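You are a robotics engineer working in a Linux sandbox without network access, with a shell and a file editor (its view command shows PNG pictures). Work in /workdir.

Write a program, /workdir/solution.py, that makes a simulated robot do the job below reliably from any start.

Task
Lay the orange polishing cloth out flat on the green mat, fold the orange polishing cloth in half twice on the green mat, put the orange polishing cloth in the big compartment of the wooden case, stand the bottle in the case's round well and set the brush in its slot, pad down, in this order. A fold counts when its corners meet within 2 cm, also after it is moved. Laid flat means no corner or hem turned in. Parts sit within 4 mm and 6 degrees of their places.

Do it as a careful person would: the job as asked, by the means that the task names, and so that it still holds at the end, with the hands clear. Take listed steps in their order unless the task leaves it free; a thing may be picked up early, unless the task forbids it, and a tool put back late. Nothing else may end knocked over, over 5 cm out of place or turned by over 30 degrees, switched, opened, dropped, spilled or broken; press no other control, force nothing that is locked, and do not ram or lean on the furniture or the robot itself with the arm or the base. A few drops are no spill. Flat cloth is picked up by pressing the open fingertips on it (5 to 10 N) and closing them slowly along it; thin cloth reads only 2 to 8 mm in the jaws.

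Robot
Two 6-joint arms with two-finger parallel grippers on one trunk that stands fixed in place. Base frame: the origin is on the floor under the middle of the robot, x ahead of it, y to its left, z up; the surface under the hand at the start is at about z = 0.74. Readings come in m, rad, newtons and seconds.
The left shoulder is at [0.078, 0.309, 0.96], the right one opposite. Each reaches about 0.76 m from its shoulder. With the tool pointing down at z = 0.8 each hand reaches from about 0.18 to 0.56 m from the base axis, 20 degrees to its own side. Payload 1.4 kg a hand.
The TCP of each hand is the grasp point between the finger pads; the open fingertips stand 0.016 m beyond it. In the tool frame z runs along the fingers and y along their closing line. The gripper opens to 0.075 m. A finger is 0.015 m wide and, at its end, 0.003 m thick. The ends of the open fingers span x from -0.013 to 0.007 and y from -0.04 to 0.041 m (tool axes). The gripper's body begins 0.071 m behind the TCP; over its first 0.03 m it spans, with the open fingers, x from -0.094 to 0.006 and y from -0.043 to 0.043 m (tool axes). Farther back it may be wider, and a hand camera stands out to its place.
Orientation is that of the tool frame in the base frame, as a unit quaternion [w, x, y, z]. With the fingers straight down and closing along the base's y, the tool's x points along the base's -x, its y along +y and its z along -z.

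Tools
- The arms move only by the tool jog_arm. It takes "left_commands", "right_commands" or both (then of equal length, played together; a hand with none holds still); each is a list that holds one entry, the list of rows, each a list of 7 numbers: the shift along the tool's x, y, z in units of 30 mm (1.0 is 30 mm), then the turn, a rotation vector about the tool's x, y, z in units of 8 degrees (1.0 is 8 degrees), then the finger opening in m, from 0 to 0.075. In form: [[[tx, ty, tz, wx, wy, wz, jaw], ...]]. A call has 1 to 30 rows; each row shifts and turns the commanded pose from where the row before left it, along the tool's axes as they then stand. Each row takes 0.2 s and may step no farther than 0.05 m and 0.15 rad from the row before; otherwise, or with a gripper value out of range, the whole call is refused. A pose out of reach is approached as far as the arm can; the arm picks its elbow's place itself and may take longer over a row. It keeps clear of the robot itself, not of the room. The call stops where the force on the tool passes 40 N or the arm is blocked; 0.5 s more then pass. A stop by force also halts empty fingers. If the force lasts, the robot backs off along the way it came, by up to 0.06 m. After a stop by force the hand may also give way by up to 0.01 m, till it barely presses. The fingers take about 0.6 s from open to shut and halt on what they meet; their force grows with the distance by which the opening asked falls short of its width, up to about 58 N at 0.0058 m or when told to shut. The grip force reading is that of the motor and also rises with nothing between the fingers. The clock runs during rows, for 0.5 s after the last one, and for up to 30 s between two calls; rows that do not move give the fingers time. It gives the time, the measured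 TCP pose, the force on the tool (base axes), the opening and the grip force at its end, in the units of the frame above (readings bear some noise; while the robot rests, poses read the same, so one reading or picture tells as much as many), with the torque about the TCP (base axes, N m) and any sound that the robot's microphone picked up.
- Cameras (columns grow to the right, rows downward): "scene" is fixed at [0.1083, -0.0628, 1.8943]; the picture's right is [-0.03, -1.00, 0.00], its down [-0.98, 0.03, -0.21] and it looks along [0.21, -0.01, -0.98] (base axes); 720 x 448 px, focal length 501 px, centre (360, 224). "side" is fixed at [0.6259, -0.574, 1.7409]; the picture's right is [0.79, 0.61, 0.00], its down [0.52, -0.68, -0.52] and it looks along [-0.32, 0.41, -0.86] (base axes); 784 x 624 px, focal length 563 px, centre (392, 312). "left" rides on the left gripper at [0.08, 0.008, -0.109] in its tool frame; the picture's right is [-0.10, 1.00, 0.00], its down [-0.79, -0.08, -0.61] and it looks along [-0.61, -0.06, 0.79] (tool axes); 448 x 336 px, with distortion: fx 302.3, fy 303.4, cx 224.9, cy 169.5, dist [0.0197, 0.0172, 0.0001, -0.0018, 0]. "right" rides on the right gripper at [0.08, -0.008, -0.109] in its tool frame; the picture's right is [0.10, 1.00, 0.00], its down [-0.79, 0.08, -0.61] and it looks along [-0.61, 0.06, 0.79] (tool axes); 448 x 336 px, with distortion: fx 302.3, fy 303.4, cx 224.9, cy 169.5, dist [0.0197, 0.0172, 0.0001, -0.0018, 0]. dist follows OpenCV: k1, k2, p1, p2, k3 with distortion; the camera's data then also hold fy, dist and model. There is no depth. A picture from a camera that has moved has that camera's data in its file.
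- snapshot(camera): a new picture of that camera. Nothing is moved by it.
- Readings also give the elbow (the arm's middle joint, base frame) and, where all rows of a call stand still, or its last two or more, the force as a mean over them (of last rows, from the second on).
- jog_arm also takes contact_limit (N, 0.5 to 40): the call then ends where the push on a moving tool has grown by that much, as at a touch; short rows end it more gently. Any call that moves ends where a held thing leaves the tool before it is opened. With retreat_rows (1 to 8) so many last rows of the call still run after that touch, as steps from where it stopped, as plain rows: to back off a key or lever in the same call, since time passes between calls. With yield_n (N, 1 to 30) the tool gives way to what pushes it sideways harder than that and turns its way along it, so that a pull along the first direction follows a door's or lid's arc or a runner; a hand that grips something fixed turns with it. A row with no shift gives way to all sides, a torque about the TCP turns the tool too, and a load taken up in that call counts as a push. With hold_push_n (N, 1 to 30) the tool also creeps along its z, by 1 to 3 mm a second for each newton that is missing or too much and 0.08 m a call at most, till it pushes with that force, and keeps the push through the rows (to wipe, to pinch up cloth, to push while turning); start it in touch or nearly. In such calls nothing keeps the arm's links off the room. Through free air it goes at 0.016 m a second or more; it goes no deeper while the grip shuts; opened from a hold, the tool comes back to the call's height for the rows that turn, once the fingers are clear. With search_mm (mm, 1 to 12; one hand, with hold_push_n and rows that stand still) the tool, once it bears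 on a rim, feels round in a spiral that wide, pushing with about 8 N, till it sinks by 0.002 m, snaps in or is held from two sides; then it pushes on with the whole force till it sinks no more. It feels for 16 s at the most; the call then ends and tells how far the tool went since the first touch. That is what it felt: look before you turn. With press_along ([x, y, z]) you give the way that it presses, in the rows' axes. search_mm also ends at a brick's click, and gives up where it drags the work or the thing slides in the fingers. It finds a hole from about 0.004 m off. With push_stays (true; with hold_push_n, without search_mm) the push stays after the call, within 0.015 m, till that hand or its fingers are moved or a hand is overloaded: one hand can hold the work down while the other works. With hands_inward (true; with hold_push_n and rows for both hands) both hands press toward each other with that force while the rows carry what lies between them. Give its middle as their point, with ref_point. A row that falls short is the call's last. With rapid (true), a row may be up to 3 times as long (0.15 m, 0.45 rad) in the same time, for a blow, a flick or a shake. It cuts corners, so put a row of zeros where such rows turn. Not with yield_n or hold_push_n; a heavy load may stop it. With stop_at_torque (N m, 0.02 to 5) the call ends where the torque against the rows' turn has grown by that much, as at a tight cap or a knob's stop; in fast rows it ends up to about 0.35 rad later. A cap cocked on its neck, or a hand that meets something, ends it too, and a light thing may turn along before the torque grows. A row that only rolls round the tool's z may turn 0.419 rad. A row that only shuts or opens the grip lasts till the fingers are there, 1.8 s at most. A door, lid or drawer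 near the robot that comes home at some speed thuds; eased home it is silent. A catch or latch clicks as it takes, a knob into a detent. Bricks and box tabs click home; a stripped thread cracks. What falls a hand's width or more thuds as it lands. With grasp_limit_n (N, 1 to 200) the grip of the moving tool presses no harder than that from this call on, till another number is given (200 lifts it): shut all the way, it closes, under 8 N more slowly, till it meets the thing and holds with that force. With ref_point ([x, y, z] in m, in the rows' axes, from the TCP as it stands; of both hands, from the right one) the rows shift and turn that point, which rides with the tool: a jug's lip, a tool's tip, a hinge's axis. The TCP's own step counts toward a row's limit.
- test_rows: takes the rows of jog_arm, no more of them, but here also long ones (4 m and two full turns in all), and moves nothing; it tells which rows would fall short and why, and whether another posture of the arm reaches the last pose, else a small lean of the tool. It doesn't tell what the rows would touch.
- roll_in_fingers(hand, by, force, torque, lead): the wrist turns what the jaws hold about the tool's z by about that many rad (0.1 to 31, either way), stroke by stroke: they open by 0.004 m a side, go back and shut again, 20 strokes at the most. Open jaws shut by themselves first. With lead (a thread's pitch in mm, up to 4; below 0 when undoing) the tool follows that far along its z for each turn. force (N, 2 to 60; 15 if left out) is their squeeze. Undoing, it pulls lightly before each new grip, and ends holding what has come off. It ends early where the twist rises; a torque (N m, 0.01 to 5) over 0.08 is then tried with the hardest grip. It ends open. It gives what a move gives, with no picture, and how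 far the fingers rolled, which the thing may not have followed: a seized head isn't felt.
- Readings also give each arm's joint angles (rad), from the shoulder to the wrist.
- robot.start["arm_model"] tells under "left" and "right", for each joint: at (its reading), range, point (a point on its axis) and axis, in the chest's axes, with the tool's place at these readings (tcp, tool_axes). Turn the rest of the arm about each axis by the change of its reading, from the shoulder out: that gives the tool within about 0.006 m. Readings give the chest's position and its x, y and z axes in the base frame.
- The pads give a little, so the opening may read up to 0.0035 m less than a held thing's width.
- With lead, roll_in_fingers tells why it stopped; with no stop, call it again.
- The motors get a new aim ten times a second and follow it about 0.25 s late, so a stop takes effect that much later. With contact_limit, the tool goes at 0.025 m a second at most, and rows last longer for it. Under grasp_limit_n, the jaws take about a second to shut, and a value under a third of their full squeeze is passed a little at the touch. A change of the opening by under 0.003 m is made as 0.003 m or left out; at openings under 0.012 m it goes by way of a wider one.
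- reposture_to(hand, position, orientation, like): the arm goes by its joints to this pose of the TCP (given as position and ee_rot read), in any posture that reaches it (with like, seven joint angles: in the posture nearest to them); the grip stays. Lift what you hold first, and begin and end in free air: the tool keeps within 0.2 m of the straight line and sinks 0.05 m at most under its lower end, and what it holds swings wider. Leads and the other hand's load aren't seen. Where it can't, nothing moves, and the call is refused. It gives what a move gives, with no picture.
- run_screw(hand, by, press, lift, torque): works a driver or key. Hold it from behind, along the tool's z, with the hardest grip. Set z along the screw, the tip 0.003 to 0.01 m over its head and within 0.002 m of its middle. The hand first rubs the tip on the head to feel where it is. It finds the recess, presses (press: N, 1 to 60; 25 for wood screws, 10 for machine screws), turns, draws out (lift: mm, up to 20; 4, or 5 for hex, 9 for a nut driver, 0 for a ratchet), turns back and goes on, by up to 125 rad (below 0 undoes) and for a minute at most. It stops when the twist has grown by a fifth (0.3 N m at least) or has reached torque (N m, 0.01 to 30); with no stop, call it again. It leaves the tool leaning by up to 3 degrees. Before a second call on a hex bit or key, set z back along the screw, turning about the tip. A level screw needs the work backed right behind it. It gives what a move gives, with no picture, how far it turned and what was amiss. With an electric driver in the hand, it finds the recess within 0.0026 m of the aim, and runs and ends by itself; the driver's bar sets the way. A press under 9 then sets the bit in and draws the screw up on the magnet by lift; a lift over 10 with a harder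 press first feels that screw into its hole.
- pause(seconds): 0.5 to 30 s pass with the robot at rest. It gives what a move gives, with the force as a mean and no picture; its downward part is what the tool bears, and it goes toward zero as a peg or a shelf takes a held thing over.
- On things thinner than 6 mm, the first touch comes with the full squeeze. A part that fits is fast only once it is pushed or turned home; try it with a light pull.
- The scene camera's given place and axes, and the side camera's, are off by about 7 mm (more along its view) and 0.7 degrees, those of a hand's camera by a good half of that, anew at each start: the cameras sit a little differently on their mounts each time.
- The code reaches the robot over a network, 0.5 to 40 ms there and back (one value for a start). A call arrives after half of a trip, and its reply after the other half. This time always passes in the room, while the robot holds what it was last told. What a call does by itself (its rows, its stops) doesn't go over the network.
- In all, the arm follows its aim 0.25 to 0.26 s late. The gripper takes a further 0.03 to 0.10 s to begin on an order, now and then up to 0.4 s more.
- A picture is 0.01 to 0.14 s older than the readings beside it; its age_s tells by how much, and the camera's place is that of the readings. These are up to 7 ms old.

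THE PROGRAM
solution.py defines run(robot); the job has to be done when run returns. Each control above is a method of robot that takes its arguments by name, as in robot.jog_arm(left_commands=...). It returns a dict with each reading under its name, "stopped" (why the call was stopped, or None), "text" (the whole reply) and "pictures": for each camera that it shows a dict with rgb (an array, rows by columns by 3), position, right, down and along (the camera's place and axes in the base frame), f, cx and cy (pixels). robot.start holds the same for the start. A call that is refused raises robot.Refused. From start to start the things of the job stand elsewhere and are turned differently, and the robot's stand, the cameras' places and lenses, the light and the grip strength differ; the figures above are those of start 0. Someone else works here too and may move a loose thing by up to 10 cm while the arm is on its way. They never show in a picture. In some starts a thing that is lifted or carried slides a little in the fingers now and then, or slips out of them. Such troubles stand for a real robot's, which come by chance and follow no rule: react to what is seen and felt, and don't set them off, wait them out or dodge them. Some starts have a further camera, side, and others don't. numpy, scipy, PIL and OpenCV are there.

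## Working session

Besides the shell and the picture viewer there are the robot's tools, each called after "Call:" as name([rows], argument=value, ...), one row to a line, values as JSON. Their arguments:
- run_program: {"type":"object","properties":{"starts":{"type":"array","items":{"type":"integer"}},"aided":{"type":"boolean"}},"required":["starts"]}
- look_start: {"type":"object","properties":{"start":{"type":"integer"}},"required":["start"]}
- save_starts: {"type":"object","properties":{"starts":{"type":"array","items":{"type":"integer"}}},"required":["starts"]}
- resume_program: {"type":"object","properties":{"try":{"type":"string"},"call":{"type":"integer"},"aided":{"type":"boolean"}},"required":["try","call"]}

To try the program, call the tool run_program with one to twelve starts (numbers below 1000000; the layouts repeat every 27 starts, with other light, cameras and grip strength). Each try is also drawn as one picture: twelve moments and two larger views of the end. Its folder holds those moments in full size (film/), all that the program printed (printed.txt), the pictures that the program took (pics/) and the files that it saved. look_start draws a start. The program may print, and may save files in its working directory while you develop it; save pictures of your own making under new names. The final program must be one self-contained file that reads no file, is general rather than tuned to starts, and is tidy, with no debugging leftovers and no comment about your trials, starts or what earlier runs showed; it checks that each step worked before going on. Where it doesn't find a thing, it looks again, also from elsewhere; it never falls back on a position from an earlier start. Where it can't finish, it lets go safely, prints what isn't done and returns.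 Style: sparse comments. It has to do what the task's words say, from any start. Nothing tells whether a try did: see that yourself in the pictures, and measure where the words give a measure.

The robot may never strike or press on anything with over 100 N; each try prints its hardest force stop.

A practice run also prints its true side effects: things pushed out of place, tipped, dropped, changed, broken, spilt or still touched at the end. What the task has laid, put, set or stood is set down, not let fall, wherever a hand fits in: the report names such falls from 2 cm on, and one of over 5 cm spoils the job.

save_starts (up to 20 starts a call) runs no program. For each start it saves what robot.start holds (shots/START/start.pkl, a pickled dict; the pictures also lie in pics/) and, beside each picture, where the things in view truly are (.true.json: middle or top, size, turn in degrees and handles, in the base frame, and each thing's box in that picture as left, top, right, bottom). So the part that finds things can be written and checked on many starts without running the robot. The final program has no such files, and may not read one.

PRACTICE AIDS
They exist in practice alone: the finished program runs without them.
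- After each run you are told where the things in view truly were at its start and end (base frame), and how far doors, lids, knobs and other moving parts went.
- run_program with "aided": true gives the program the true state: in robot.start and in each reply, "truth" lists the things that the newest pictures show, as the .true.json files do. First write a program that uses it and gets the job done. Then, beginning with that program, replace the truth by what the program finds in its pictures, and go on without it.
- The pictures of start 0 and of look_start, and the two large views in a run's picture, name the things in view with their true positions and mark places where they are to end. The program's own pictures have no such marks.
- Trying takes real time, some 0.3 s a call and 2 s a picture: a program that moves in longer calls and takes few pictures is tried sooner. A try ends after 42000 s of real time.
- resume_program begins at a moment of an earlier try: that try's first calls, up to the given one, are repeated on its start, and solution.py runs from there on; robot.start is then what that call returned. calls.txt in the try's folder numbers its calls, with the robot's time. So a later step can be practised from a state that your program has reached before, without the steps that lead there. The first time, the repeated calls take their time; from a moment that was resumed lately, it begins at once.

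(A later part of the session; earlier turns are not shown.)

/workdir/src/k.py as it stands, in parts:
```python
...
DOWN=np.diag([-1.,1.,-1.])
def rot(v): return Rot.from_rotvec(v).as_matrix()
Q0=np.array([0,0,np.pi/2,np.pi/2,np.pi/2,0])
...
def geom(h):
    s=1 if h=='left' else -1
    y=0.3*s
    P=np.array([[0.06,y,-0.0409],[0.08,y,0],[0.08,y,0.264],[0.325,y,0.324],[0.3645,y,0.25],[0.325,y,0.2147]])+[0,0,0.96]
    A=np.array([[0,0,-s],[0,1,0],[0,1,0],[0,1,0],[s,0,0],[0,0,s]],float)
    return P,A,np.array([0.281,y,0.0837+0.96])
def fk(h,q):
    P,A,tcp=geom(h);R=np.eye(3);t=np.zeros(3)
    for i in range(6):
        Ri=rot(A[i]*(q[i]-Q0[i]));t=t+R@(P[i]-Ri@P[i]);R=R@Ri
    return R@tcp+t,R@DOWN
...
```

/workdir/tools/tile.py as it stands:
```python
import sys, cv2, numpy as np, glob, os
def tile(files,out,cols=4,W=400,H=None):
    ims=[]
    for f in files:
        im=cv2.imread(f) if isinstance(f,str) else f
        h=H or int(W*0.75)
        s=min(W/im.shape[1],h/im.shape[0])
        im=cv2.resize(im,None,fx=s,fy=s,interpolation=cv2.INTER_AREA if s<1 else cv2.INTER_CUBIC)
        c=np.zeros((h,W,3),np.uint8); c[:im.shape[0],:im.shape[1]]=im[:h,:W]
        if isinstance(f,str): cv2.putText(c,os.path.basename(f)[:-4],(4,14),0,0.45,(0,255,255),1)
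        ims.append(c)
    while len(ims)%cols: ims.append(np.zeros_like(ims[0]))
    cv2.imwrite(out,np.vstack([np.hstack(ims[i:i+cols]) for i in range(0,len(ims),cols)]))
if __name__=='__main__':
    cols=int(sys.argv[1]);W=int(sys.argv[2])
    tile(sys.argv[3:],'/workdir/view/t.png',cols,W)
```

Call:
run_program(starts=[0,5,8,12], aided=true)

```text
start 0: the program ran to its end; ended at 155 s after 119 calls; force stops 0; side effects: none; picture: runs/004_start0/film.png
truly, at the start (base frame, m): orange polishing cloth middle [0.447, -0.444, 0.756], its own corners [[0.411, -0.342, 0.741], [0.452, -0.416, 0.741], [0.53, -0.51, 0.741], [0.487, -0.414, 0.741]], 26% lying open; green mat top [0.475, -0.155, 0.74], turned -90.0 degrees; big compartment of the wooden case top [0.435, 0.198, 0.75], turned -90.0 degrees; cleaner bottle middle [0.5, 0.435, 0.789], turned -43.0 degrees; record brush middle [0.399, 0.332, 0.76], turned -81.0 degrees; cleaning job tray middle [0.435, 0.21, 0.747], turned -90.0 degrees; wooden case middle [0.435, 0.168, 0.758], turned -90.0 degrees
truly, at the end (base frame, m): orange polishing cloth middle [0.447, -0.444, 0.756], its own corners [[0.411, -0.342, 0.741], [0.452, -0.416, 0.741], [0.53, -0.51, 0.741], [0.487, -0.414, 0.741]], 26% lying open; green mat top [0.475, -0.155, 0.74], turned -90.0 degrees; big compartment of the wooden case top [0.435, 0.198, 0.75], turned -90.0 degrees; cleaner bottle middle [0.5, 0.435, 0.789], turned -43.0 degrees; record brush middle [0.399, 0.332, 0.76], turned -81.0 degrees; cleaning job tray middle [0.435, 0.21, 0.747], turned -90.0 degrees; wooden case middle [0.435, 0.168, 0.758], turned -90.0 degrees; channel one fader middle [0.434, -0.797, 0.789], slid to 0.0 (shut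 0.0, open 0.07)
truly, parts that move: channel one fader slides from 0 (shut) to 70 (open) mm: 0 at the start, 0 to 0 on the way, 0 at the end
STOP None ['left hand out of reach, approached as far as the arm can: row 3 (row 3: joint 4 at its end (1 is at the shoulder); short by 0.004 m and 0.052 rad)']

start 5: the program ran to its end; ended at 157 s after 119 calls; force stops 0; side effects: none; picture: runs/004_start5/film.png
truly, at the start (base frame, m): orange polishing cloth middle [0.467, -0.252, 0.757], its own corners [[0.46, -0.149, 0.741], [0.478, -0.227, 0.741], [0.525, -0.346, 0.741], [0.504, -0.221, 0.75]], 23% lying open; green mat top [0.475, 0.045, 0.74], turned -90.0 degrees; big compartment of the wooden case top [0.435, 0.398, 0.75], turned -90.0 degrees; cleaner bottle middle [0.495, 0.646, 0.789], turned -20.0 degrees; record brush middle [0.399, 0.532, 0.76], turned -81.0 degrees; cleaning job tray middle [0.435, 0.41, 0.747], turned -90.0 degrees; wooden case middle [0.435, 0.368, 0.758], turned -90.0 degrees
truly, at the end (base frame, m): orange polishing cloth middle [0.467, -0.252, 0.757], its own corners [[0.46, -0.149, 0.741], [0.478, -0.227, 0.741], [0.525, -0.346, 0.741], [0.504, -0.221, 0.75]], 23% lying open; green mat top [0.475, 0.045, 0.74], turned -90.0 degrees; big compartment of the wooden case top [0.435, 0.398, 0.75], turned -90.0 degrees; cleaner bottle middle [0.495, 0.646, 0.789], turned -20.0 degrees; record brush middle [0.399, 0.532, 0.76], turned -81.0 degrees; cleaning job tray middle [0.435, 0.41, 0.747], turned -90.0 degrees; wooden case middle [0.435, 0.368, 0.758], turned -90.0 degrees; channel one fader middle [0.435, -0.597, 0.789], slid to 0.0 (shut 0.0, open 0.07); channel two fader middle [0.431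, -0.628, 0.789], slid to 0.008 (shut 0.0, open 0.07); channel three fader middle [0.416, -0.655, 0.789], slid to 0.004 (shut 0.0, open 0.07); channel four fader middle [0.401, -0.681, 0.789], slid to 0.0 (shut 0.0, open 0.07); channel five fader middle [0.397, -0.712, 0.789], slid to 0.008 (shut 0.0, open 0.07); channel six fader middle [0.382, -0.738, 0.789], slid to 0.004 (shut 0.0, open 0.07); effect fader middle [0.367, -0.764, 0.789], slid to 0.0 (shut 0.0, open 0.07); group fader middle [0.354, -0.796, 0.789], slid to 0.0 (shut 0.0, open 0.07); first main fader middle [0.351, -0.828, 0.789], slid to 0.009 (shut 0.0, open 0.07)
truly, parts that move: channel one fader slides from 0 (shut) to 70 (open) mm: 0 at the start, 0 to 0 on the way, 0 at the end; channel two fader slides from 0 (shut) to 70 (open) mm: 8 at the start, 8 to 8 on the way, 8 at the end; channel three fader slides from 0 (shut) to 70 (open) mm: 4 at the start, 4 to 4 on the way, 4 at the end; channel four fader slides from 0 (shut) to 70 (open) mm: 0 at the start, 0 to 0 on the way, 0 at the end; channel five fader slides from 0 (shut) to 70 (open) mm: 8 at the start, 8 to 8 on the way, 8 at the end; channel six fader slides from 0 (shut) to 70 (open) mm: 4 at the start, 4 to 4 on the way, 4 at the end; effect fader slides from 0 (shut) to 70 (open) mm: 0 at the start, 0 to 0 on the way, 0 at the end; group fader slides from 0 (shut) to 70 (open) mm: 0 at the start, 0 to 0 on the way, 0 at the end

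start 8: the program ran to its end; ended at 153 s after 119 calls; force stops 0; side effects: none; picture: runs/004_start8/film.png
truly, at the start (base frame, m): orange polishing cloth middle [0.462, -0.385, 0.754], its own corners [[0.44, -0.281, 0.741], [0.469, -0.356, 0.741], [0.56, -0.476, 0.741], [0.374, -0.395, 0.741]], 35% lying open; green mat top [0.425, -0.055, 0.74], turned -90.0 degrees; big compartment of the wooden case top [0.385, 0.298, 0.75], turned -90.0 degrees; cleaner bottle middle [0.453, 0.543, 0.789], turned -13.0 degrees; record brush middle [0.349, 0.432, 0.76], turned -81.0 degrees; cleaning job tray middle [0.385, 0.31, 0.747], turned -90.0 degrees; wooden case middle [0.385, 0.268, 0.758], turned -90.0 degrees
truly, at the end (base frame, m): orange polishing cloth middle [0.462, -0.385, 0.754], its own corners [[0.44, -0.281, 0.741], [0.469, -0.356, 0.741], [0.56, -0.476, 0.741], [0.374, -0.395, 0.741]], 35% lying open; green mat top [0.425, -0.055, 0.74], turned -90.0 degrees; big compartment of the wooden case top [0.385, 0.298, 0.75], turned -90.0 degrees; cleaner bottle middle [0.453, 0.543, 0.789], turned -13.0 degrees; record brush middle [0.349, 0.432, 0.76], turned -81.0 degrees; cleaning job tray middle [0.385, 0.31, 0.747], turned -90.0 degrees; wooden case middle [0.385, 0.268, 0.758], turned -90.0 degrees; channel one fader middle [0.384, -0.697, 0.789], slid to 0.0 (shut 0.0, open 0.07); channel two fader middle [0.381, -0.728, 0.789], slid to 0.008 (shut 0.0, open 0.07); channel three fader middle [0.366, -0.755, 0.789], slid to 0.004 (shut 0.0, open 0.07); channel four fader middle [0.351, -0.781, 0.789], slid to 0.0 (shut 0.0, open 0.07); channel five fader middle [0.347, -0.812, 0.789], slid to 0.008 (shut 0.0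, open 0.07); channel six fader middle [0.332, -0.838, 0.789], slid to 0.004 (shut 0.0, open 0.07)
truly, parts that move: channel one fader slides from 0 (shut) to 70 (open) mm: 0 at the start, 0 to 0 on the way, 0 at the end; channel two fader slides from 0 (shut) to 70 (open) mm: 8 at the start, 8 to 8 on the way, 8 at the end; channel three fader slides from 0 (shut) to 70 (open) mm: 4 at the start, 4 to 4 on the way, 4 at the end; channel four fader slides from 0 (shut) to 70 (open) mm: 0 at the start, 0 to 0 on the way, 0 at the end; channel five fader slides from 0 (shut) to 70 (open) mm: 8 at the start, 8 to 8 on the way, 8 at the end; channel six fader slides from 0 (shut) to 70 (open) mm: 4 at the start, 4 to 4 on the way, 4 at the end

start 12: the program ran to its end; ended at 152 s after 119 calls; force stops 0; side effects: none; picture: runs/004_start12/film.png
truly, at the start (base frame, m): orange polishing cloth middle [0.416, -0.271, 0.757], its own corners [[0.419, -0.165, 0.741], [0.415, -0.247, 0.741], [0.467, -0.361, 0.741], [0.456, -0.253, 0.741]], 25% lying open; green mat top [0.475, -0.005, 0.74], turned -90.0 degrees; big compartment of the wooden case top [0.435, 0.348, 0.75], turned -90.0 degrees; cleaner bottle middle [0.472, 0.583, 0.789], turned -25.0 degrees; record brush middle [0.399, 0.482, 0.76], turned -81.0 degrees; cleaning job tray middle [0.435, 0.36, 0.747], turned -90.0 degrees; wooden case middle [0.435, 0.318, 0.758], turned -90.0 degrees
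truly, at the end (base frame, m): orange polishing cloth middle [0.416, -0.271, 0.757], its own corners [[0.419, -0.165, 0.741], [0.415, -0.247, 0.741], [0.467, -0.361, 0.741], [0.456, -0.253, 0.741]], 25% lying open; green mat top [0.475, -0.005, 0.74], turned -90.0 degrees; big compartment of the wooden case top [0.435, 0.348, 0.75], turned -90.0 degrees; cleaner bottle middle [0.472, 0.583, 0.789], turned -25.0 degrees; record brush middle [0.399, 0.482, 0.76], turned -81.0 degrees; cleaning job tray middle [0.435, 0.36, 0.747], turned -90.0 degrees; wooden case middle [0.435, 0.318, 0.758], turned -90.0 degrees; channel one fader middle [0.435, -0.647, 0.789], slid to 0.0 (shut 0.0, open 0.07); channel two fader middle [0.431, -0.678, 0.789], slid to 0.008 (shut 0.0, open 0.07); channel three fader middle [0.416, -0.705, 0.789], slid to 0.004 (shut 0.0, open 0.07); channel four fader middle [0.401, -0.731, 0.789], slid to 0.0 (shut 0.0, open 0.07); channel five fader middle [0.397, -0.762, 0.789], slid to 0.008 (shut 0.0, open 0.07); channel six fader middle [0.382, -0.788, 0.789], slid to 0.004 (shut 0.0, open 0.07); effect fader middle [0.367, -0.814, 0.789], slid to 0.0 (shut 0.0, open 0.07)
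truly, parts that move: channel one fader slides from 0 (shut) to 70 (open) mm: 0 at the start, 0 to 0 on the way, 0 at the end; channel two fader slides from 0 (shut) to 70 (open) mm: 8 at the start, 8 to 8 on the way, 8 at the end; channel three fader slides from 0 (shut) to 70 (open) mm: 4 at the start, 4 to 4 on the way, 4 at the end; channel four fader slides from 0 (shut) to 70 (open) mm: 0 at the start, 0 to 0 on the way, 0 at the end; channel five fader slides from 0 (shut) to 70 (open) mm: 8 at the start, 8 to 8 on the way, 8 at the end; channel six fader slides from 0 (shut) to 70 (open) mm: 4 at the start, 4 to 4 on the way, 4 at the end; effect fader slides from 0 (shut) to 70 (open) mm: 0 at the start, 0 to 0 on the way, 0 at the end
```

```bash
cd /workdir; ls runs; cat runs/*/printed.txt | grep STOP; ls -la runs/*/cal.pkl; df -h /workdir
```

```text
003_start0
004_start0
004_start12
004_start5
004_start8
STOP None ['left hand out of reach, approached as far as the arm can: row 3 (row 3: joint 4 at its end (1 is at the shoulder); short by 0.004 m and 0.052 rad)']
-rw-r--r-- 1 agent agent 27873849 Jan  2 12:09 runs/004_start0/cal.pkl
-rw-r--r-- 1 agent agent 27874393 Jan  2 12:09 runs/004_start12/cal.pkl
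-rw-r--r-- 1 agent agent 27873837 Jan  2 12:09 runs/004_start5/cal.pkl
-rw-r--r-- 1 agent agent 27873751 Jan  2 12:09 runs/004_start8/cal.pkl
Filesystem      Size  Used Avail Use% Mounted on
/dev/vda        252G  1.8G   80G   3% /
```

```bash
cd /workdir; python3 - <<'E'
import pickle,cv2,numpy as np,sys
sys.path.insert(0,'tools')
from tile import tile
ims=[]
for s in (0,5,8,12):
    mat,log=pickle.load(open(f'runs/004_start{s}/cal.pkl','rb'))
    for i in (3,25,35): ims.append(np.ascontiguousarray(log[i][1]['rgb'][:,:,::-1]))
    im=log[3][1]['rgb'][:,:,::-1]
    ims.append(cv2.resize(im[20:104,20:132] if s!=0 else im[60:144,300:412],None,fx=4,fy=4,interpolation=cv2.INTER_NEAREST))
tile(ims,'view/t.png',4,400)
E
```

```text
(no output)
```

View /workdir/view/t.png

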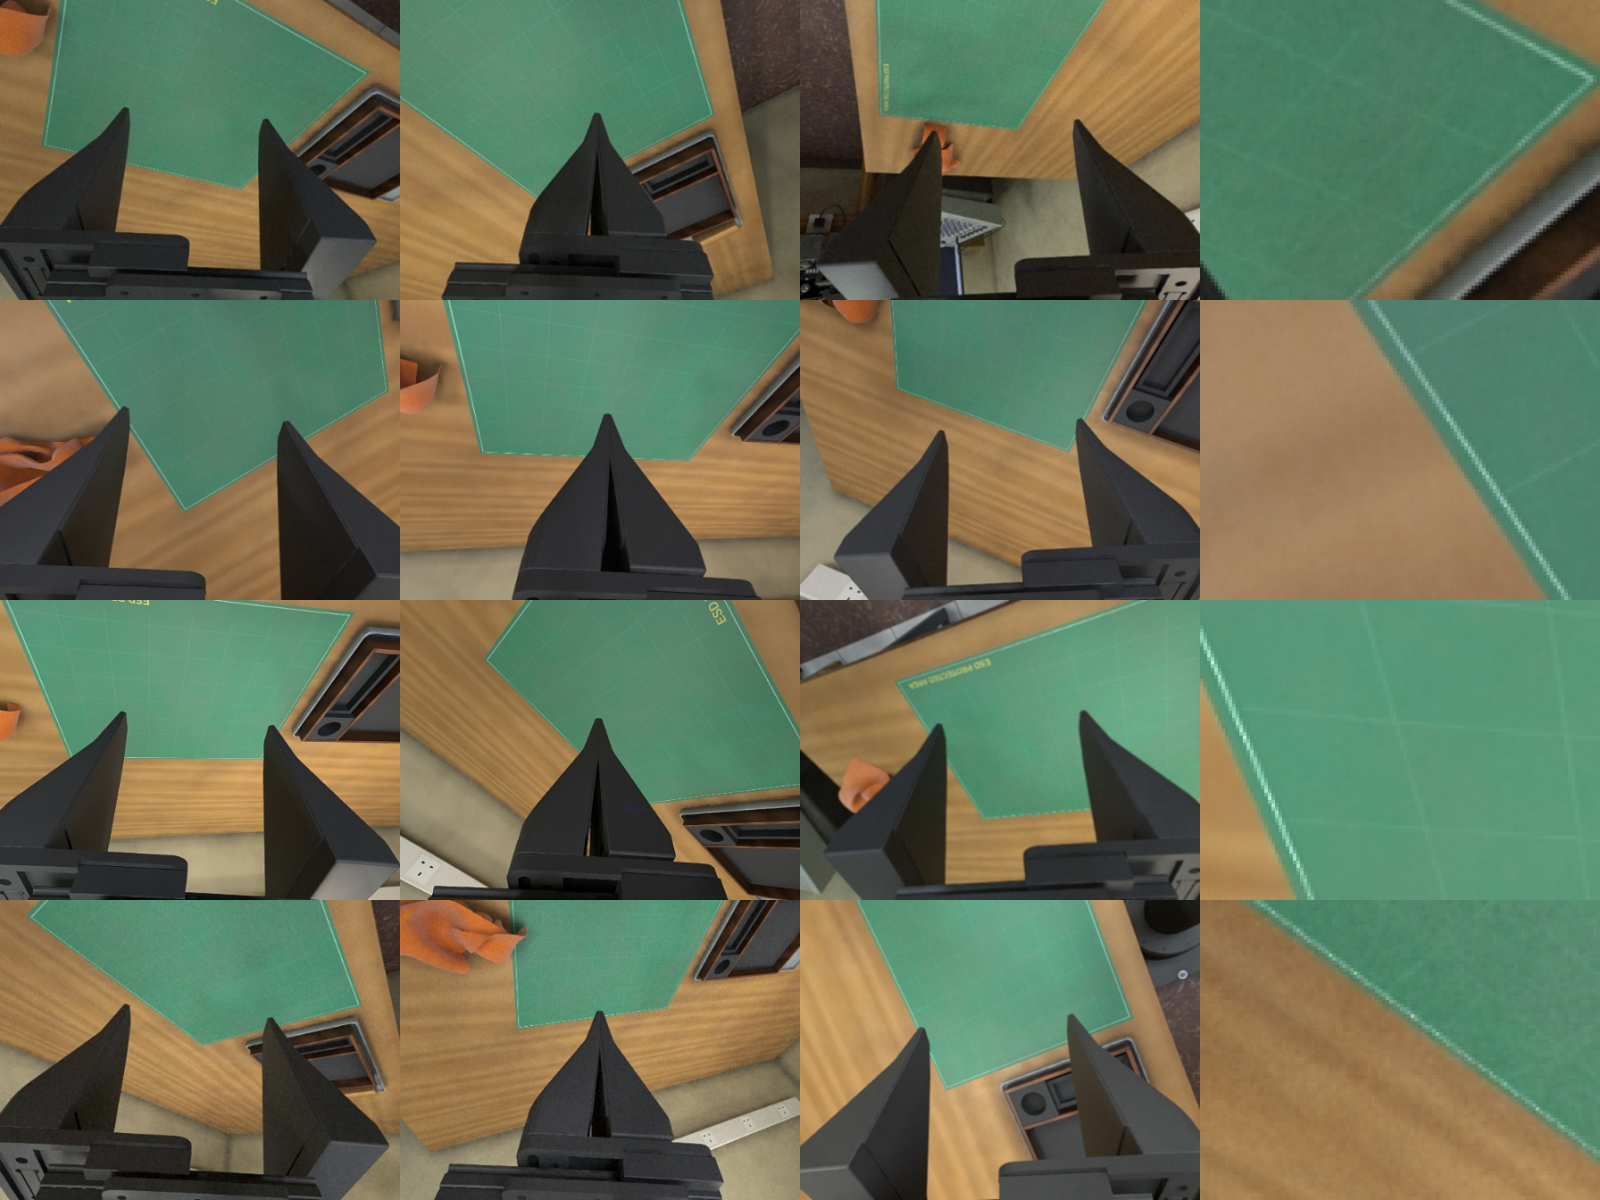

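```bash
cd /workdir; cat > tools/calfit.py <<'E'
import pickle,cv2,numpy as np,sys
sys.path.insert(0,'/workdir/src')
from k import *
from scipy.optimize import least_squares
from scipy import ndimage as ndi
np.set_printoptions(precision=2,suppress=True,linewidth=170)
def rays(pic,uv):
    K=np.array([[pic['f'],0,pic['cx']],[0,pic.get('fy',pic['f']),pic['cy']],[0,0,1]])
    n=cv2.undistortPoints((uv+OFF).reshape(-1,1,2).astype(float),K,np.array(pic.get('dist',np.zeros(5)),float)).reshape(-1,2)
    return np.c_[n,np.ones(len(n))]
OFF=0.5
def mat_edge(pic):
    im=pic['rgb'].astype(np.float32)
    b=cv2.GaussianBlur(im,(0,0),0.8)
    s=b.sum(2)+10
    g=(b[...,1]-b[...,0])/s
    m=((g>0.03)&(b[...,1]>b[...,2])&(s>120)).astype(np.uint8)
    m=cv2.morphologyEx(m,cv2.MORPH_OPEN,np.ones((3,3),np.uint8))
    cs,_=cv2.findContours(m,cv2.RETR_EXTERNAL,cv2.CHAIN_APPROX_NONE)
    out=[]
    d=b[...,1]-b[...,0]
    for c in cs:
        if cv2.contourArea(c)<300: continue
        c=c[:,0].astype(float)
        t=np.roll(c,-4,0)-np.roll(c,4,0);t/=np.linalg.norm(t,axis=1,keepdims=True)+1e-9
        n=np.c_[-t[:,1],t[:,0]]
        ks=np.arange(-5,5.01,0.5)
        P=c[:,None]+n[:,None]*ks[:,None]
        H,W=m.shape
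        ok=(P.min((1,2))>1)&(P[...,0].max(1)<W-2)&(P[...,1].max(1)<H-2)
        S=lambda a:ndi.map_coordinates(a,[P[...,1],P[...,0]],order=1)
        D,G,Sm=S(d),S(g),S(s)
        ok&=(G[:,0]>0.05)&(G[:,-1]<-0.05)&(G[:,-1]>-0.2)&(Sm.min(1)>0.65*Sm[:,0])
        mid=(D[:,0]+D[:,-1])/2
        f=np.clip((D-D[:,-1:])/(D[:,:1]-D[:,-1:]+1e-6),0,1)
        i=np.clip(np.argmax(f<0.5,1),1,None);r=np.arange(len(c))
        k=ks[i-1]+0.5*(f[r,i-1]-0.5)/(f[r,i-1]-f[r,i]+1e-6)
        out.append((c+n*k[:,None])[ok][::3])
    return np.vstack(out) if out else np.zeros((0,2))
def axes(h,q):
    P,A,tcp=geom(h);R=np.eye(3);t=np.zeros(3);o=[];a=[]
    for i in range(6):
        o.append(R@P[i]+t);a.append(R@A[i])
        Ri=rot(A[i]*(q[i]-Q0[i]));t=t+R@(P[i]-Ri@P[i]);R=R@Ri
    return np.array(o),np.array(a),R@tcp+t,R@DOWN
def grav(h,q):
    o,a,p,R=axes(h,q)
    W=p+R@[-0.044,0,-0.1663]
    ms=[(1.2,(o[1]+o[2])/2,1),(1.0,(o[2]+o[3])/2,2),(0.45,o[3],2),(0.4,(o[3]+W)/2,3),(0.35,W,4),(0.75,p+R@[-0.035,0,-0.09],5)]
    tau=np.zeros(6)
    for m,c,j in ms:
        for i in range(j+1): tau[i]+=a[i]@np.cross(c-o[i],[0,0,-9.81*m])
    return tau
def resid(pos,Rc,ry,mat,half=(0.15,0.18)):
    d=ry@Rc.T;t=(0.74-pos[2])/d[:,2];P=pos+d*t[:,None]
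    e=np.abs(P[:,:2]-mat[:2])-half
    ax=np.argmax(e,1);r=np.arange(len(e))
    # metres to pixels: sine of the angle between ray and the edge's plane
    L=np.zeros((len(e),3));L[r,1-ax]=1
    E=P.copy();E[r,ax]-=e[r,ax]*np.sign(P[r,ax]-mat[ax])
    n=np.cross(E-pos,L);n/=np.linalg.norm(n,axis=1,keepdims=True)
    return np.abs((n*d).sum(1))*np.sign(e[r,ax])*302,ax*2+(P[r,ax]>mat[ax])
def load(f):
    mat,log=pickle.load(open(f,'rb'))
    V={'left':[],'right':[]}
    for e in log[2:]:
        h,pic,r=e[:3]
        uv=mat_edge(pic)
        q=np.array(r[h+'_joint angles'])[[0,1,3,4,5,6]]
        V[h].append(dict(ry=rays(pic,uv),q=q,pos=np.array(pic['position']),R=np.array([pic['right'],pic['down'],pic['along']]).T,tau=grav(h,q),fk=fk(h,q),r=r,cmd=e[3:],pic=pic))
    return mat,V
def campose(h,v,dq,mount):
    p0,R0=v['fk'];p1,R1=fk(h,v['q']+dq)
    D=R1@R0.T
    Rc=D@v['R']@rot(mount[3:]);pos=p1+D@(v['pos']-p0)+R1@mount[:3]
    return pos,Rc
if __name__=='__main__':
  for s in (0,5,8,12):
    mat,V=load(f'/workdir/runs/004_start{s}/cal.pkl')
    for h in V:
        vs=V[h]
        for v,u in zip(vs,[vs[0]]+vs): v['dir']=np.sign(v['q']-u['q'])
        for name,nb in(('off',0),('off+sag',1),('off+sag+signtau',2),('off+sag+dir',3)):
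            def f(x):
                o=[]
                for v in vs:
                    dq=x[:6]+(nb>0)*x[12:18]*v['tau']+x[18:24]*(np.tanh(v['tau']/0.05) if nb==2 else v['dir'] if nb==3 else 0)
                    o.append(resid(*campose(h,v,dq,x[6:12]),v['ry'],mat)[0])
                return np.r_[np.concatenate(o),x[:6]/0.03,x[6:9]/0.003,x[9:12]/0.007,x[12:18]/0.05,x[18:]/0.02]
            x=np.zeros(24)
            for sc in(10,1): x=least_squares(f,x,loss='soft_l1',f_scale=sc,x_scale=0.01,max_nfev=15).x
            e=np.abs(f(x)[:-24])
            print(s,h,name,'med %.2f p90 %.2f'%(np.median(e),np.percentile(e,90)),'dq',np.degrees(x[:6]),'mount',x[6:9]*1e3,np.degrees(x[9:12]),'sag',np.degrees(x[12:18]) if nb else '', np.degrees(x[18:]) if nb>1 else '')
E
time python3 tools/calfit.py
```

```text
0 left off med 0.60 p90 1.46 dq [ 0.89  0.94 -0.56 -1.46  1.14  4.58] mount [ 9.18 -0.43 -8.99] [-0.51 -0.41  0.66] sag  
0 left off+sag med 0.36 p90 1.07 dq [ 0.92 -2.39  1.7  -1.9   1.14  4.24] mount [ 6.38 -0.83 -0.99] [-0.07 -0.29  0.43] sag [-0.    0.1  -0.04 -0.07  2.13 -2.17] 
0 left off+sag+signtau med 0.35 p90 0.96 dq [ 0.92 -1.52  1.06 -0.41  1.17  4.6 ] mount [ 6.21 -0.09 -2.26] [-0.07 -0.51  0.68] sag [-0.    0.1  -0.03 -0.16  0.96  0.79] [ 0.   -0.56  0.43 -1.45  0.15 -0.19]
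0 left off+sag+dir med 0.35 p90 1.00 dq [ 0.95 -2.39  1.53 -1.94  1.18  4.18] mount [ 6.29 -0.9  -1.37] [-0.06 -0.24  0.32] sag [ 0.    0.11 -0.01 -0.12  2.07  1.33] [-0.03 -0.03 -0.02 -0.02 -0.02  0.11]
0 right off med 0.44 p90 1.33 dq [-0.54  0.27 -0.02 -0.27 -1.37 -3.35] mount [ 6.03 -0.09 -7.7 ] [-1.23  0.12  0.43] sag  
0 right off+sag med 0.41 p90 1.26 dq [-0.54  0.19  0.73 -0.72 -1.31 -3.33] mount [ 5.01  0.72 -9.99] [-1.08  0.05  0.42] sag [-0.    0.   -0.05  0.06 -0.9  -1.62] 
0 right off+sag+signtau med 0.38 p90 1.11 dq [-0.47  0.11  0.31 -0.73 -1.27 -3.1 ] mount [ 5.08  0.68 -9.53] [-1.12  0.13  0.3 ] sag [ 0.    0.01 -0.01 -0.05 -2.33  0.11] [ 0.    0.05  0.14  0.08  0.24 -0.07]
0 right off+sag+dir med 0.36 p90 1.00 dq [-0.49  0.37 -0.18 -0.6  -1.33 -3.12] mount [ 6.04  0.57 -9.77] [-1.15  0.1   0.22] sag [-0.    0.    0.06 -0.08 -0.85 -2.54] [-0.15  0.    0.01  0.   -0.04 -0.01]
5 left off med 0.48 p90 1.40 dq [-0.09  0.27  0.15  0.58  1.43  3.84] mount [ 2.18 -5.32 -8.23] [ 0.68 -0.24  0.18] sag  
5 left off+sag med 0.39 p90 0.96 dq [-0.03  0.07 -0.21  1.41  1.48  3.97] mount [ 4.86 -3.49 -1.81] [ 0.33 -0.48  0.24] sag [ 0.    0.01 -0.09  0.87  1.16 -3.57] 
5 left off+sag+signtau med 0.29 p90 0.78 dq [ 0.06  0.18 -0.88  1.39  1.58  3.87] mount [ 5.04 -4.11 -2.71] [ 0.31 -0.36  0.02] sag [-0.    0.01  0.06  0.32  0.15  0.34] [ 0.    0.08 -0.37  0.18  0.15  0.03]
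5 left off+sag+dir med 0.30 p90 0.74 dq [-0.03  0.09  0.57  1.22  1.43  3.66] mount [ 5.15 -3.9  -2.64] [ 0.34 -0.32  0.03] sag [-0.    0.   -0.2   0.99  1.24 -3.67] [-0.11  0.03  0.04  0.04 -0.   -0.1 ]
5 right off med 0.70 p90 1.86 dq [-1.16  0.57 -0.66  2.61 -0.58 -4.3 ] mount [-9.76  3.35 15.14] [ 0.19 -0.9   0.64] sag  
5 right off+sag med 0.62 p90 1.68 dq [-1.11  1.9  -3.42  3.16 -0.51 -3.82] mount [-8.74  0.48 13.56] [ 0.05 -0.39  0.42] sag [ 0.   -0.04  0.25  0.18 -0.4  -4.08] 
5 right off+sag+signtau med 0.57 p90 1.63 dq [-1.04  1.35 -2.87  2.89 -0.46 -3.58] mount [-9.29  0.28 13.67] [ 0.1  -0.29  0.25] sag [ 0.   -0.04  0.3  -0.02 -0.97 -2.34] [ 0.    0.52 -0.8   0.35  0.11 -0.04]
5 right off+sag+dir med 0.50 p90 1.28 dq [-1.14  2.72 -4.56  3.46 -0.51 -3.72] mount [-8.08 -1.29 10.73] [-0.   -0.16  0.4 ] sag [-0.   -0.05  0.32 -0.17 -0.84 -1.92] [-0.16 -0.04  0.02 -0.01 -0.1   0.06]
8 left off med 1.06 p90 2.80 dq [-1.91  0.2   0.45  2.74 -0.67 -3.65] mount [-7.56 -8.35  1.04] [ 1.1   0.36 -0.14] sag  
8 left off+sag med 0.60 p90 1.99 dq [-1.52  2.86 -6.67  4.77 -0.3  -3.12] mount [-3.96 -4.43  2.35] [ 0.54 -0.11 -0.21] sag [-0.   -0.08  0.64  0.49  0.07 -3.82] 
8 left off+sag+signtau med 0.60 p90 1.99 dq [-1.51  2.19 -5.73  4.77 -0.29 -3.1 ] mount [-3.89 -4.32  2.26] [ 0.52 -0.12 -0.21] sag [-0.   -0.08  0.63  0.44 -0.02  0.16] [-0.    0.71 -0.95  0.02  0.01 -0.22]
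8 left off+sag+dir med 0.51 p90 1.72 dq [-1.6   3.35 -6.69  4.82 -0.35 -2.93] mount [-3.51 -4.45  1.24] [ 0.47 -0.19 -0.  ] sag [ 0.   -0.1   0.61  0.36 -0.09 -4.53] [-0.14  0.01 -0.04 -0.07 -0.1  -0.02]
8 right off med 0.38 p90 1.19 dq [ 0.78  0.29 -0.27 -0.72  1.99 -2.54] mount [3.73 2.75 1.82] [-0.19 -0.64  0.38] sag  
8 right off+sag med 0.37 p90 1.00 dq [ 0.8  -0.75  0.58 -1.34  2.01 -2.51] mount [1.83 3.65 1.27] [ 0.08 -0.72  0.33] sag [-0.    0.05 -0.    0.41 -0.18 -3.96] 
8 right off+sag+signtau med 0.38 p90 1.02 dq [ 0.8  -0.51  0.44 -1.38  2.01 -2.48] mount [1.84 3.37 1.19] [ 0.07 -0.68  0.32] sag [-0.    0.05 -0.01  0.35 -0.32 -0.05] [ 0.   -0.22  0.19  0.04  0.02 -0.2 ]
8 right off+sag+dir med 0.36 p90 0.90 dq [ 0.79 -0.31  0.13 -1.25  2.01 -2.17] mount [2.29 2.81 0.3 ] [ 0.04 -0.52  0.08] sag [ 0.    0.04  0.02  0.28 -0.05 -6.56] [-0.13 -0.01 -0.   -0.01 -0.04 -0.  ]
12 left off med 0.52 p90 1.30 dq [-0.72 -0.09  0.44  0.68 -1.09 -5.38] mount [-3.9  2.7  6.4] [ 0.41 -0.18  0.47] sag  
12 left off+sag med 0.49 p90 1.25 dq [-0.73  0.25 -0.8   0.8  -1.08 -5.38] mount [-3.37  2.42  5.89] [ 0.37 -0.17  0.49] sag [ 0.   -0.01  0.15 -0.04 -0.25 -5.96] 
12 left off+sag+signtau med 0.46 p90 1.24 dq [-0.72  0.11 -0.33  0.77 -1.06 -5.43] mount [-3.72  2.21  5.93] [ 0.41 -0.12  0.45] sag [ 0.   -0.01  0.11  0.04 -0.96 -0.51] [-0.    0.05 -0.15 -0.01  0.13 -0.29]
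12 left off+sag+dir med 0.36 p90 1.21 dq [-0.69  0.36 -1.18  1.04 -1.06 -5.03] mount [-2.97  2.76  6.12] [ 0.32 -0.34  0.77] sag [ 0.   -0.01  0.16 -0.   -0.13 -6.76] [-0.1  -0.02  0.   -0.02 -0.05 -0.03]
12 right off med 0.55 p90 1.56 dq [-0.19  0.64 -0.05 -1.41 -0.84 -0.39] mount [ 6.07  0.63 -9.35] [-1.1  -0.14 -0.21] sag  
12 right off+sag med 0.46 p90 1.04 dq [-0.29 -2.1   1.39 -1.74 -0.9  -0.36] mount [ 1.89  0.83 -4.19] [-0.51 -0.03 -0.34] sag [ 0.    0.09  0.    0.29  1.35 -8.13] 
12 right off+sag+signtau med 0.39 p90 0.97 dq [-0.28 -1.3   1.42 -1.92 -0.86 -0.33] mount [ 1.92  1.47 -5.52] [-0.57 -0.09 -0.37] sag [-0.    0.08 -0.08  0.22 -0.64  0.09] [ 0.   -0.5   0.54  0.03  0.27 -0.32]
12 right off+sag+dir med 0.40 p90 1.04 dq [-0.3  -2.04  1.5  -1.89 -0.91 -0.45] mount [ 1.94  0.97 -5.11] [-0.51 -0.08 -0.29] sag [  0.     0.09  -0.     0.31   1.29 -10.05] [-0.04 -0.02  0.01  0.02  0.01  0.1 ]
real	0m46.500s
user	1m22.347s
sys	0m0.371s
```

```bash
cd /workdir; cat > tools/calfit2.py <<'E'
import sys; sys.path.insert(0,'/workdir/tools')
import calfit
from calfit import *
D=[]
for off in (0.0,0.5):
  calfit.OFF=off
  D=[(s,h,mat,V[h]) for s in (0,5,8,12) for mat,V in [load(f'/workdir/runs/004_start{s}/cal.pkl')] for h in V]
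  def fit(h,mat,vs,feats,sig):
    for v,u in zip(vs,[vs[0]]+vs): v['dir']=np.sign(v['q']-u['q'])
    F=[np.array([ft(v) for ft in feats]).reshape(-1,6) for v in vs]
    n=len(feats)
    def f(x):
        o=[]
        for v,Fv in zip(vs,F):
            dq=x[:6]+(x[16:].reshape(-1,6)*Fv).sum(0)
            pos,Rc=campose(h,v,dq,x[6:12])
            o.append(resid(pos+x[13:16],Rc,v['ry'],mat)[0]-x[12])
        return np.r_[np.concatenate(o),x[:6]/0.03,x[6:9]/0.006,x[9:12]/0.007,x[12],x[13:16]/BASE,x[16:]/np.repeat(sig,6)]
    x=np.zeros(16+6*n)
    for sc in(10,0.7): x=least_squares(f,x,loss='soft_l1',f_scale=sc,x_scale=0.01,max_nfev=12).x
    e=np.abs(f(x)[:-len(x)])
    return x,np.median(e),np.percentile(e,90)
  models={'off':([],[]),'sag':([lambda v:v['tau']],[0.02]),'dir':([lambda v:v['dir']],[0.01]),'gain':([lambda v:v['q']-Q0],[0.02]),
   'sincos':([lambda v:np.sin(v['q']),lambda v:np.cos(v['q'])],[0.02,0.02]),
   'sag+dir':([lambda v:v['tau'],lambda v:v['dir']],[0.02,0.01]),
   'all':([lambda v:v['tau'],lambda v:v['dir'],lambda v:v['q']-Q0],[0.02,0.01,0.02])}
  for BASE in (1e-5,0.005):
   for name,(feats,sig) in models.items():
    if (off==0 or BASE>1e-4) and name!='sag+dir': continue
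    R=[fit(h,mat,vs,feats,sig) for s,h,mat,vs in D]
    print(off,BASE,name,np.array([r[1] for r in R]),np.array([r[2] for r in R]),'bias',np.array([r[0][12] for r in R]),flush=True)
    if off==0.5 and (name=='all' or BASE>1e-4):
        for r in R: print('   ',np.degrees(r[0][:6]),r[0][6:9]*1e3,r[0][13:16]*1e3,np.degrees(r[0][16:]))
E
time OMP_NUM_THREADS=1 python3 tools/calfit2.py
```

```text
0.0 1e-05 sag+dir [0.35 0.36 0.31 0.55 0.5  0.35 0.35 0.41] [0.89 1.02 0.75 1.28 1.38 0.91 1.18 1.13] bias [-0.8   0.3   0.    0.    0.   -0.05  0.02 -0.  ]
0.0 0.005 sag+dir [0.25 0.32 0.25 0.25 0.26 0.31 0.32 0.29] [0.6  0.92 0.66 0.72 0.7  0.82 0.96 0.9 ] bias [-0.43 -0.19 -0.22  0.23 -0.55 -0.52 -0.57 -0.55]
0.5 1e-05 off [0.43 0.46 0.48 0.68 0.56 0.38 0.48 0.46] [1.07 1.29 1.46 1.7  1.68 1.21 1.23 1.29] bias [-0.87 -0.    0.    0.    0.   -0.05  0.   -0.28]
0.5 1e-05 sag [0.36 0.39 0.46 0.62 0.57 0.37 0.48 0.46] [0.99 1.28 0.96 1.49 1.54 1.15 1.29 1.07] bias [-0.55  0.05  0.    0.    0.   -0.    0.18 -0.03]
0.5 1e-05 dir [0.42 0.36 0.42 0.64 0.45 0.34 0.4  0.42] [1.16 1.19 1.22 1.62 1.44 1.12 1.25 1.44] bias [-0.99  0.01  0.32  0.    0.   -0.    0.   -0.91]
0.5 1e-05 gain [0.32 0.3  0.39 0.7  0.66 0.36 0.45 0.43] [0.92 1.02 0.99 1.8  1.89 1.13 1.16 1.07] bias [-0.05  0.01 -0.99  0.    0.    0.    0.   -0.  ]
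0.5 1e-05 sincos [0.27 0.36 0.42 0.56 0.79 0.41 0.39 0.32] [0.68 1.06 1.3  1.31 2.15 1.03 1.17 0.98] bias [-0.8  -0.    0.    0.    0.   -0.   -0.31 -1.08]
0.5 1e-05 sag+dir [0.36 0.39 0.3  0.46 0.45 0.36 0.35 0.41] [0.89 1.07 0.74 1.27 1.32 1.05 1.21 1.06] bias [-0.73  0.    0.    0.    0.   -0.    0.03 -0.03]
0.5 1e-05 all [0.27 0.31 0.31 0.57 0.64 0.34 0.32 0.33] [0.73 0.88 0.73 1.64 1.72 0.94 1.02 1.03] bias [-1.26  0.01 -0.    0.    0.    0.   -0.48 -0.  ]
    [ 0.89 -0.06  0.24 -2.55  1.17  3.83] [ 3.12 -1.51  2.97] [-0. -0.  0.] [-0.   -0.19  0.19 -0.39  0.06  0.25 -0.05 -0.03 -0.03 -0.01 -0.04  0.06  0.01  1.39 -1.06 -1.19 -1.12  0.03]
    [-0.24  0.52  0.74 -1.28 -1.35 -3.32] [  7.12   1.37 -13.42] [-0.    0.01  0.03] [-0.    0.08 -0.05 -0.35  0.05 -1.27 -0.05 -0.01 -0.    0.   -0.    0.05 -0.73 -1.15 -0.23 -0.11  0.53  0.01]
    [0.15 0.05 0.65 1.3  1.45 1.88] [ 5.77 -8.1  -4.08] [ 0.    0.12 -0.  ] [-0.    0.07 -0.24  0.96  0.73 -0.14 -0.09  0.01  0.05  0.04  0.02 -0.03 -0.23 -0.5   0.14  0.23 -0.27 -0.1 ]
    [-0.41  0.22 -0.03  0.53 -0.39 -1.2 ] [-10.73  -1.47   7.64] [ 2.56 -0.05  0.15] [ 0.    0.01  0.24  0.27 -0.1   0.01 -0.1  -0.04 -0.    0.04 -0.05  0.28 -0.55 -0.24 -0.39  0.27  0.19 -0.65]
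    [-0.43  0.1   0.01  0.61 -0.45 -1.11] [-2.95 -3.68 -6.47] [10.31 -0.02  0.  ] [-0.   -0.03  0.51  0.29 -0.08 -0.   -0.1  -0.02 -0.02  0.06 -0.02  0.08 -0.53 -0.18 -0.6   0.18  0.19 -0.43]
    [ 0.8  -0.12  0.67 -1.38  2.04 -0.96] [ 1.93  0.97 -0.37] [ 0.   -0.04 -0.  ] [-0.   -0.02 -0.    0.4  -0.34  0.05 -0.13 -0.04 -0.03 -0.04 -0.05 -0.06  0.03  0.76  0.22  0.46  0.01  0.17]
    [-0.31  0.12 -0.47  0.74 -1.14 -5.08] [-3.03  2.66  4.97] [0. 0. 0.] [ -0.     0.1    0.01   0.22   4.16 -15.25  -0.08  -0.03   0.     0.01  -0.04   0.01  -0.6   -0.94  -0.09  -0.1    2.    -0.16]
    [-0.67 -0.68  0.01 -0.97 -0.91 -0.36] [ 3.61  0.62 -4.02] [-0.11 -0.07  0.  ] [ 0.   -0.01  0.05  0.03  0.15  0.01 -0.09 -0.    0.02  0.   -0.02  0.06  0.54  0.77  0.17 -0.03 -0.21  0.24]
0.5 0.005 sag+dir [0.25 0.33 0.26 0.25 0.26 0.3  0.32 0.29] [0.61 0.92 0.66 0.73 0.67 0.83 0.96 0.92] bias [-0.37 -0.13 -0.2   0.28 -0.51 -0.49 -0.57 -0.5 ]
    [ 0.31 -0.02 -0.83 -1.91  1.24  3.48] [ 4.38 -0.92 -0.39] [-9.83  0.59  1.77] [ 0.    0.03  0.09  0.02  1.05  0.35 -0.05 -0.02 -0.01 -0.01 -0.02  0.01]
    [-0.51 -0.89  1.28 -0.63 -1.35 -3.06] [  5.77   0.66 -14.97] [ 5.28  1.85 -5.1 ] [-0.    0.05 -0.02 -0.32 -1.03 -0.03 -0.09 -0.01  0.    0.   -0.02  0.05]
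    [ 0.28 -1.3   1.52  1.24  1.41  3.74] [ 5.33 -4.21 -5.97] [ 5.79 -0.06 -4.76] [ 0.    0.06 -0.19  0.72  1.19 -1.45 -0.07  0.    0.02  0.04  0.03 -0.06]
    [-0.34  0.19 -1.79  3.26 -0.59 -2.93] [-5.7  -1.82  9.95] [10.94 -0.52 -2.89] [ 0.    0.03  0.18  0.11  0.32 -1.26 -0.09 -0.04 -0.02 -0.01 -0.05  0.08]
    [-0.38 -0.43 -2.06  3.83 -0.66 -2.09] [-0.62 -6.43 -0.82] [18.04 -0.04 -2.2 ] [ 0.    0.05  0.42  0.32  1.19 -6.91 -0.1  -0.02 -0.01  0.01 -0.02 -0.03]
    [ 0.57 -1.19  0.22 -0.94  2.03 -2.48] [ 0.65  3.54 -3.46] [ 1.63  3.58 -6.01] [ 0.    0.08  0.07 -0.05 -0.29 -2.6  -0.12 -0.01 -0.01 -0.02 -0.03 -0.01]
    [-0.47 -1.05  0.92  0.89 -1.14 -2.24] [-2.93  8.36  6.45] [ 6.75 -1.39 -0.24] [-0.    0.06  0.    0.33  0.7  -8.79 -0.09 -0.02  0.   -0.01 -0.05 -0.01]
    [-0.25 -0.82  0.04 -1.73 -0.85 -0.31] [ 0.26  0.65 -2.75] [-3.54 -2.72  1.27] [ 0.    0.05  0.07  0.3   0.66 -6.56 -0.08 -0.03 -0.02  0.   -0.01  0.02]
real	2m37.589s
user	2m36.978s
sys	0m0.604s
```

```bash
cd /workdir; cat > tools/calfit3.py <<'E'
import sys; sys.path.insert(0,'/workdir/tools')
import calfit
from calfit import *
def chain(h,q,E):
    """E[i] = (translation, rotation) error before joint i, in that link's rest axes; E[6] at the tool"""
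    P,A,tcp=geom(h);R=np.eye(3);t=np.zeros(3);fr=[]
    for i in range(7):
        o=P[i] if i<6 else tcp
        fr.append((R@o+t+R@E[i,:3],R.copy()))
        Ri=rot(E[i,3:]);t=t+R@(o-Ri@o+E[i,:3]);R=R@Ri
        if i<6:
            Ri=rot(A[i]*(q[i]-Q0[i]));t=t+R@(o-Ri@o);R=R@Ri
    return R@tcp+t,R@DOWN,fr
def lin(pos,Rc,ry,mat,half=np.array((0.15,0.18))):
    d=ry@Rc.T;d/=np.linalg.norm(d,axis=1,keepdims=True);t=(0.74-pos[2])/d[:,2];P=pos+d*t[:,None]
    e=np.abs(P[:,:2]-mat[:2])-half
    ax=np.argmax(e,1);r=np.arange(len(e));sg=np.sign(P[r,ax]-mat[ax])
    L=np.zeros((len(e),3));L[r,1-ax]=1
    E=P.copy();E[r,ax]-=e[r,ax]*sg
    m=np.cross(E-pos,L);dist=np.linalg.norm(m,axis=1,keepdims=True);n=m/dist
    s=(np.sign(n[r,ax])*sg)[:,None]*302
    return (n*d).sum(1)*s[:,0],np.c_[-np.cross(L,d)/dist,np.cross(d,n)]*s
def fit(h,mat,vs,sigE,feats=(),sigF=(),pic_sig=(0.0004,0.0012),it=12):
    A=geom(h)[1]
    for v,u in zip(vs,[vs[0]]+vs): v['dir']=np.sign(v['q']-u['q'])
    F=[np.array([ft(v) for ft in feats]).reshape(-1,6) for v in vs]
    sig=np.r_[sigE.ravel(),[0.007]*3,[0.007]*3,0.7,np.ravel(sigF)]+1e-9
    x=np.zeros(len(sig))
    Sp=np.diag(np.repeat(pic_sig,3)**2)
    for k in range(it):
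        H=np.diag(1/sig**2);g=-x/sig**2;es=[];nll=0;tw=[]
        for v,Fv in zip(vs,F):
            dq=(x[49:].reshape(-1,6)*Fv).sum(0)
            p1,R1,fr=chain(h,v['q']+dq,x[:42].reshape(7,6));p0,R0=v['fk'];D=R1@R0.T
            Rc=D@v['R']@rot(x[45:48]);pos=p1+D@(v['pos']-p0)+R1@x[42:45]
            r,J=lin(pos,Rc,v['ry'],mat);r=r-x[48]
            T=np.zeros((6,len(x)));ja=np.zeros((6,6))
            for i,(o,Rl) in enumerate(fr):
                T[:3,6*i:6*i+3]=Rl;T[3:,6*i+3:6*i+6]=Rl;T[:3,6*i+3:6*i+6]=np.cross(Rl.T,pos-o).T
                if i<6: ja[:,i]=T[:,6*i+3:6*i+6]@A[i]
            T[:3,42:45]=R1;T[3:,45:48]=Rc
            for j,f in enumerate(Fv): T[:,49+6*j:55+6*j]=ja*f
            sc=max(1.0,20*0.4**k)
            w=1/(1+(r/sc)**2)/(0.6**2*4)
            JT=J@T;JT[:,48]=-1
            Jw=J*w[:,None];M=np.linalg.inv(np.linalg.inv(Sp)+J.T@Jw)
            B=JT.T@Jw
            H+=JT.T@(JT*w[:,None])-B@M@B.T;g-=JT.T@(w*r)-B@M@(Jw.T@r)
            nll+=(4*0+np.log1p(r**2).sum()/(0.6**2*4))-(Jw.T@r)@M@(Jw.T@r)
            es.append(r);tw.append(-M@(Jw.T@r))
        x+=np.linalg.solve(H,g)
    e=np.abs(np.concatenate(es))
    nll+=((x/sig)**2).sum()+np.linalg.slogdet(H*np.outer(sig,sig))[1]
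    return x,np.median(e),np.percentile(e,90),nll,np.array(tw),np.sqrt(np.diag(np.linalg.inv(H)))
def S(**k):
    s=np.zeros((7,6))
    s[0,5]=s[1,4]=s[2,4]=s[3,4]=s[4,3]=0.025;s[5,5]=0.06
    for n,v in k.items(): s[int(n[1]),['x','y','z','a','b','c'].index(n[0])]=v
    return s
if __name__=='__main__':
    D=[(s,h,mat,V[h]) for s in (0,5,8,12) for mat,V in [load(f'/workdir/runs/004_start{s}/cal.pkl')] for h in V]
    tau=lambda v:v['tau'];dr=lambda v:v['dir']
    base=dict(x0=0.008,y0=0.008,z0=0.008)
    sag=[0,0.002,0.004,0.008,0.01,0.01]
    full=np.maximum(S(),np.tile([0.004]*3+[0.007]*3,(7,1)))
    for name,a in {'off':(S(),),'base':(S(**base),),'basetilt':(S(a0=0.01,b0=0.01),),'base6':(S(**base,a0=0.01,b0=0.01),),'links':(S(z2=0.005,x3=0.005),),
        'base+links':(S(**base,z2=0.005,x3=0.005),),'full':(full,),
        'base+sag':(S(**base),[tau],sag),'base+dir':(S(**base),[dr],[0.0015]*6),'base+sag+dir':(S(**base),[tau,dr],sag+[0.0015]*6),
        'base+sag+dir+gain':(S(**base),[tau,dr,lambda v:v['q']-Q0],sag+[0.0015]*6+[0.01]*6),
        'sag+dir+gain':(S(),[tau,dr,lambda v:v['q']-Q0],sag+[0.0015]*6+[0.01]*6),
        'sag+dir+sincos':(S(),[tau,dr,lambda v:np.sin(v['q']),lambda v:np.cos(v['q'])],sag+[0.0015]*6+[0.01]*12),
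        'base+sag+dir+sgn':(S(**base),[tau,dr,lambda v:np.tanh(v['tau']/0.1)],sag+[0.0015]*6+[0.003]*6),
        'full+sag+dir':(full,[tau,dr],sag+[0.0015]*6)}.items():
        R=[fit(h,mat,vs,*a) for s,h,mat,vs in D]
        print('%-18s'%name,np.array([r[1] for r in R]),np.array([r[3] for r in R]).round(),round(sum(r[3] for r in R)),flush=True)
E
time OMP_NUM_THREADS=1 python3 tools/calfit3.py
```

```text
off                [0.62 0.43 0.48 0.73 1.11 0.39 0.52 0.48] [ 785.  776.  659.  986. 2106.  533.  728.  904.] 7476
base               [0.32 0.4  0.38 0.47 0.46 0.45 0.45 0.39] [247. 735. 363. 423. 695. 501. 642. 691.] 4296
basetilt           [0.48 0.28 0.46 0.68 1.05 0.32 0.43 0.42] [ 733.  517.  642.  898. 1907.  356.  492.  800.] 6344
base6              [0.29 0.27 0.39 0.37 0.38 0.24 0.26 0.34] [243. 505. 370. 328. 496. 247. 404. 513.] 3104
links              [0.35 0.46 0.5  0.63 0.67 0.38 0.48 0.37] [ 391.  746.  593.  763. 1372.  496.  671.  644.] 5676
base+links         [0.32 0.33 0.38 0.44 0.45 0.37 0.44 0.38] [251. 583. 364. 375. 676. 367. 610. 647.] 3872
full               [0.27 0.2  0.33 0.3  0.3  0.18 0.23 0.29] [263. 466. 342. 325. 452. 230. 397. 508.] 2983
base+sag           [0.27 0.33 0.36 0.43 0.36 0.37 0.45 0.39] [243. 653. 300. 395. 576. 390. 618. 658.] 3832
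base+dir           [0.3  0.35 0.29 0.37 0.41 0.41 0.38 0.36] [246. 660. 321. 353. 579. 442. 598. 666.] 3865
base+sag+dir       [0.26 0.31 0.28 0.31 0.33 0.33 0.38 0.34] [241. 617. 271. 341. 503. 383. 574. 643.] 3572
base+sag+dir+gain  [0.24 0.3  0.27 0.27 0.3  0.31 0.37 0.33] [251. 619. 281. 329. 505. 369. 580. 628.] 3564
sag+dir+gain       [0.31 0.33 0.27 0.41 0.58 0.33 0.36 0.31] [ 358.  633.  308.  526. 1007.  426.  633.  614.] 4505
sag+dir+sincos     [0.27 0.28 0.26 0.4  0.54 0.31 0.34 0.29] [324. 601. 294. 518. 965. 414. 624. 611.] 4350
base+sag+dir+sgn   [0.23 0.31 0.14 0.27 0.28 0.33 0.34 0.34] [234. 609. 209. 325. 470. 384. 552. 609.] 3393
full+sag+dir       [0.23 0.19 0.25 0.21 0.18 0.14 0.19 0.17] [262. 476. 292. 283. 346. 226. 388. 485.] 2760
real	0m20.493s
user	0m20.281s
sys	0m0.173s
```

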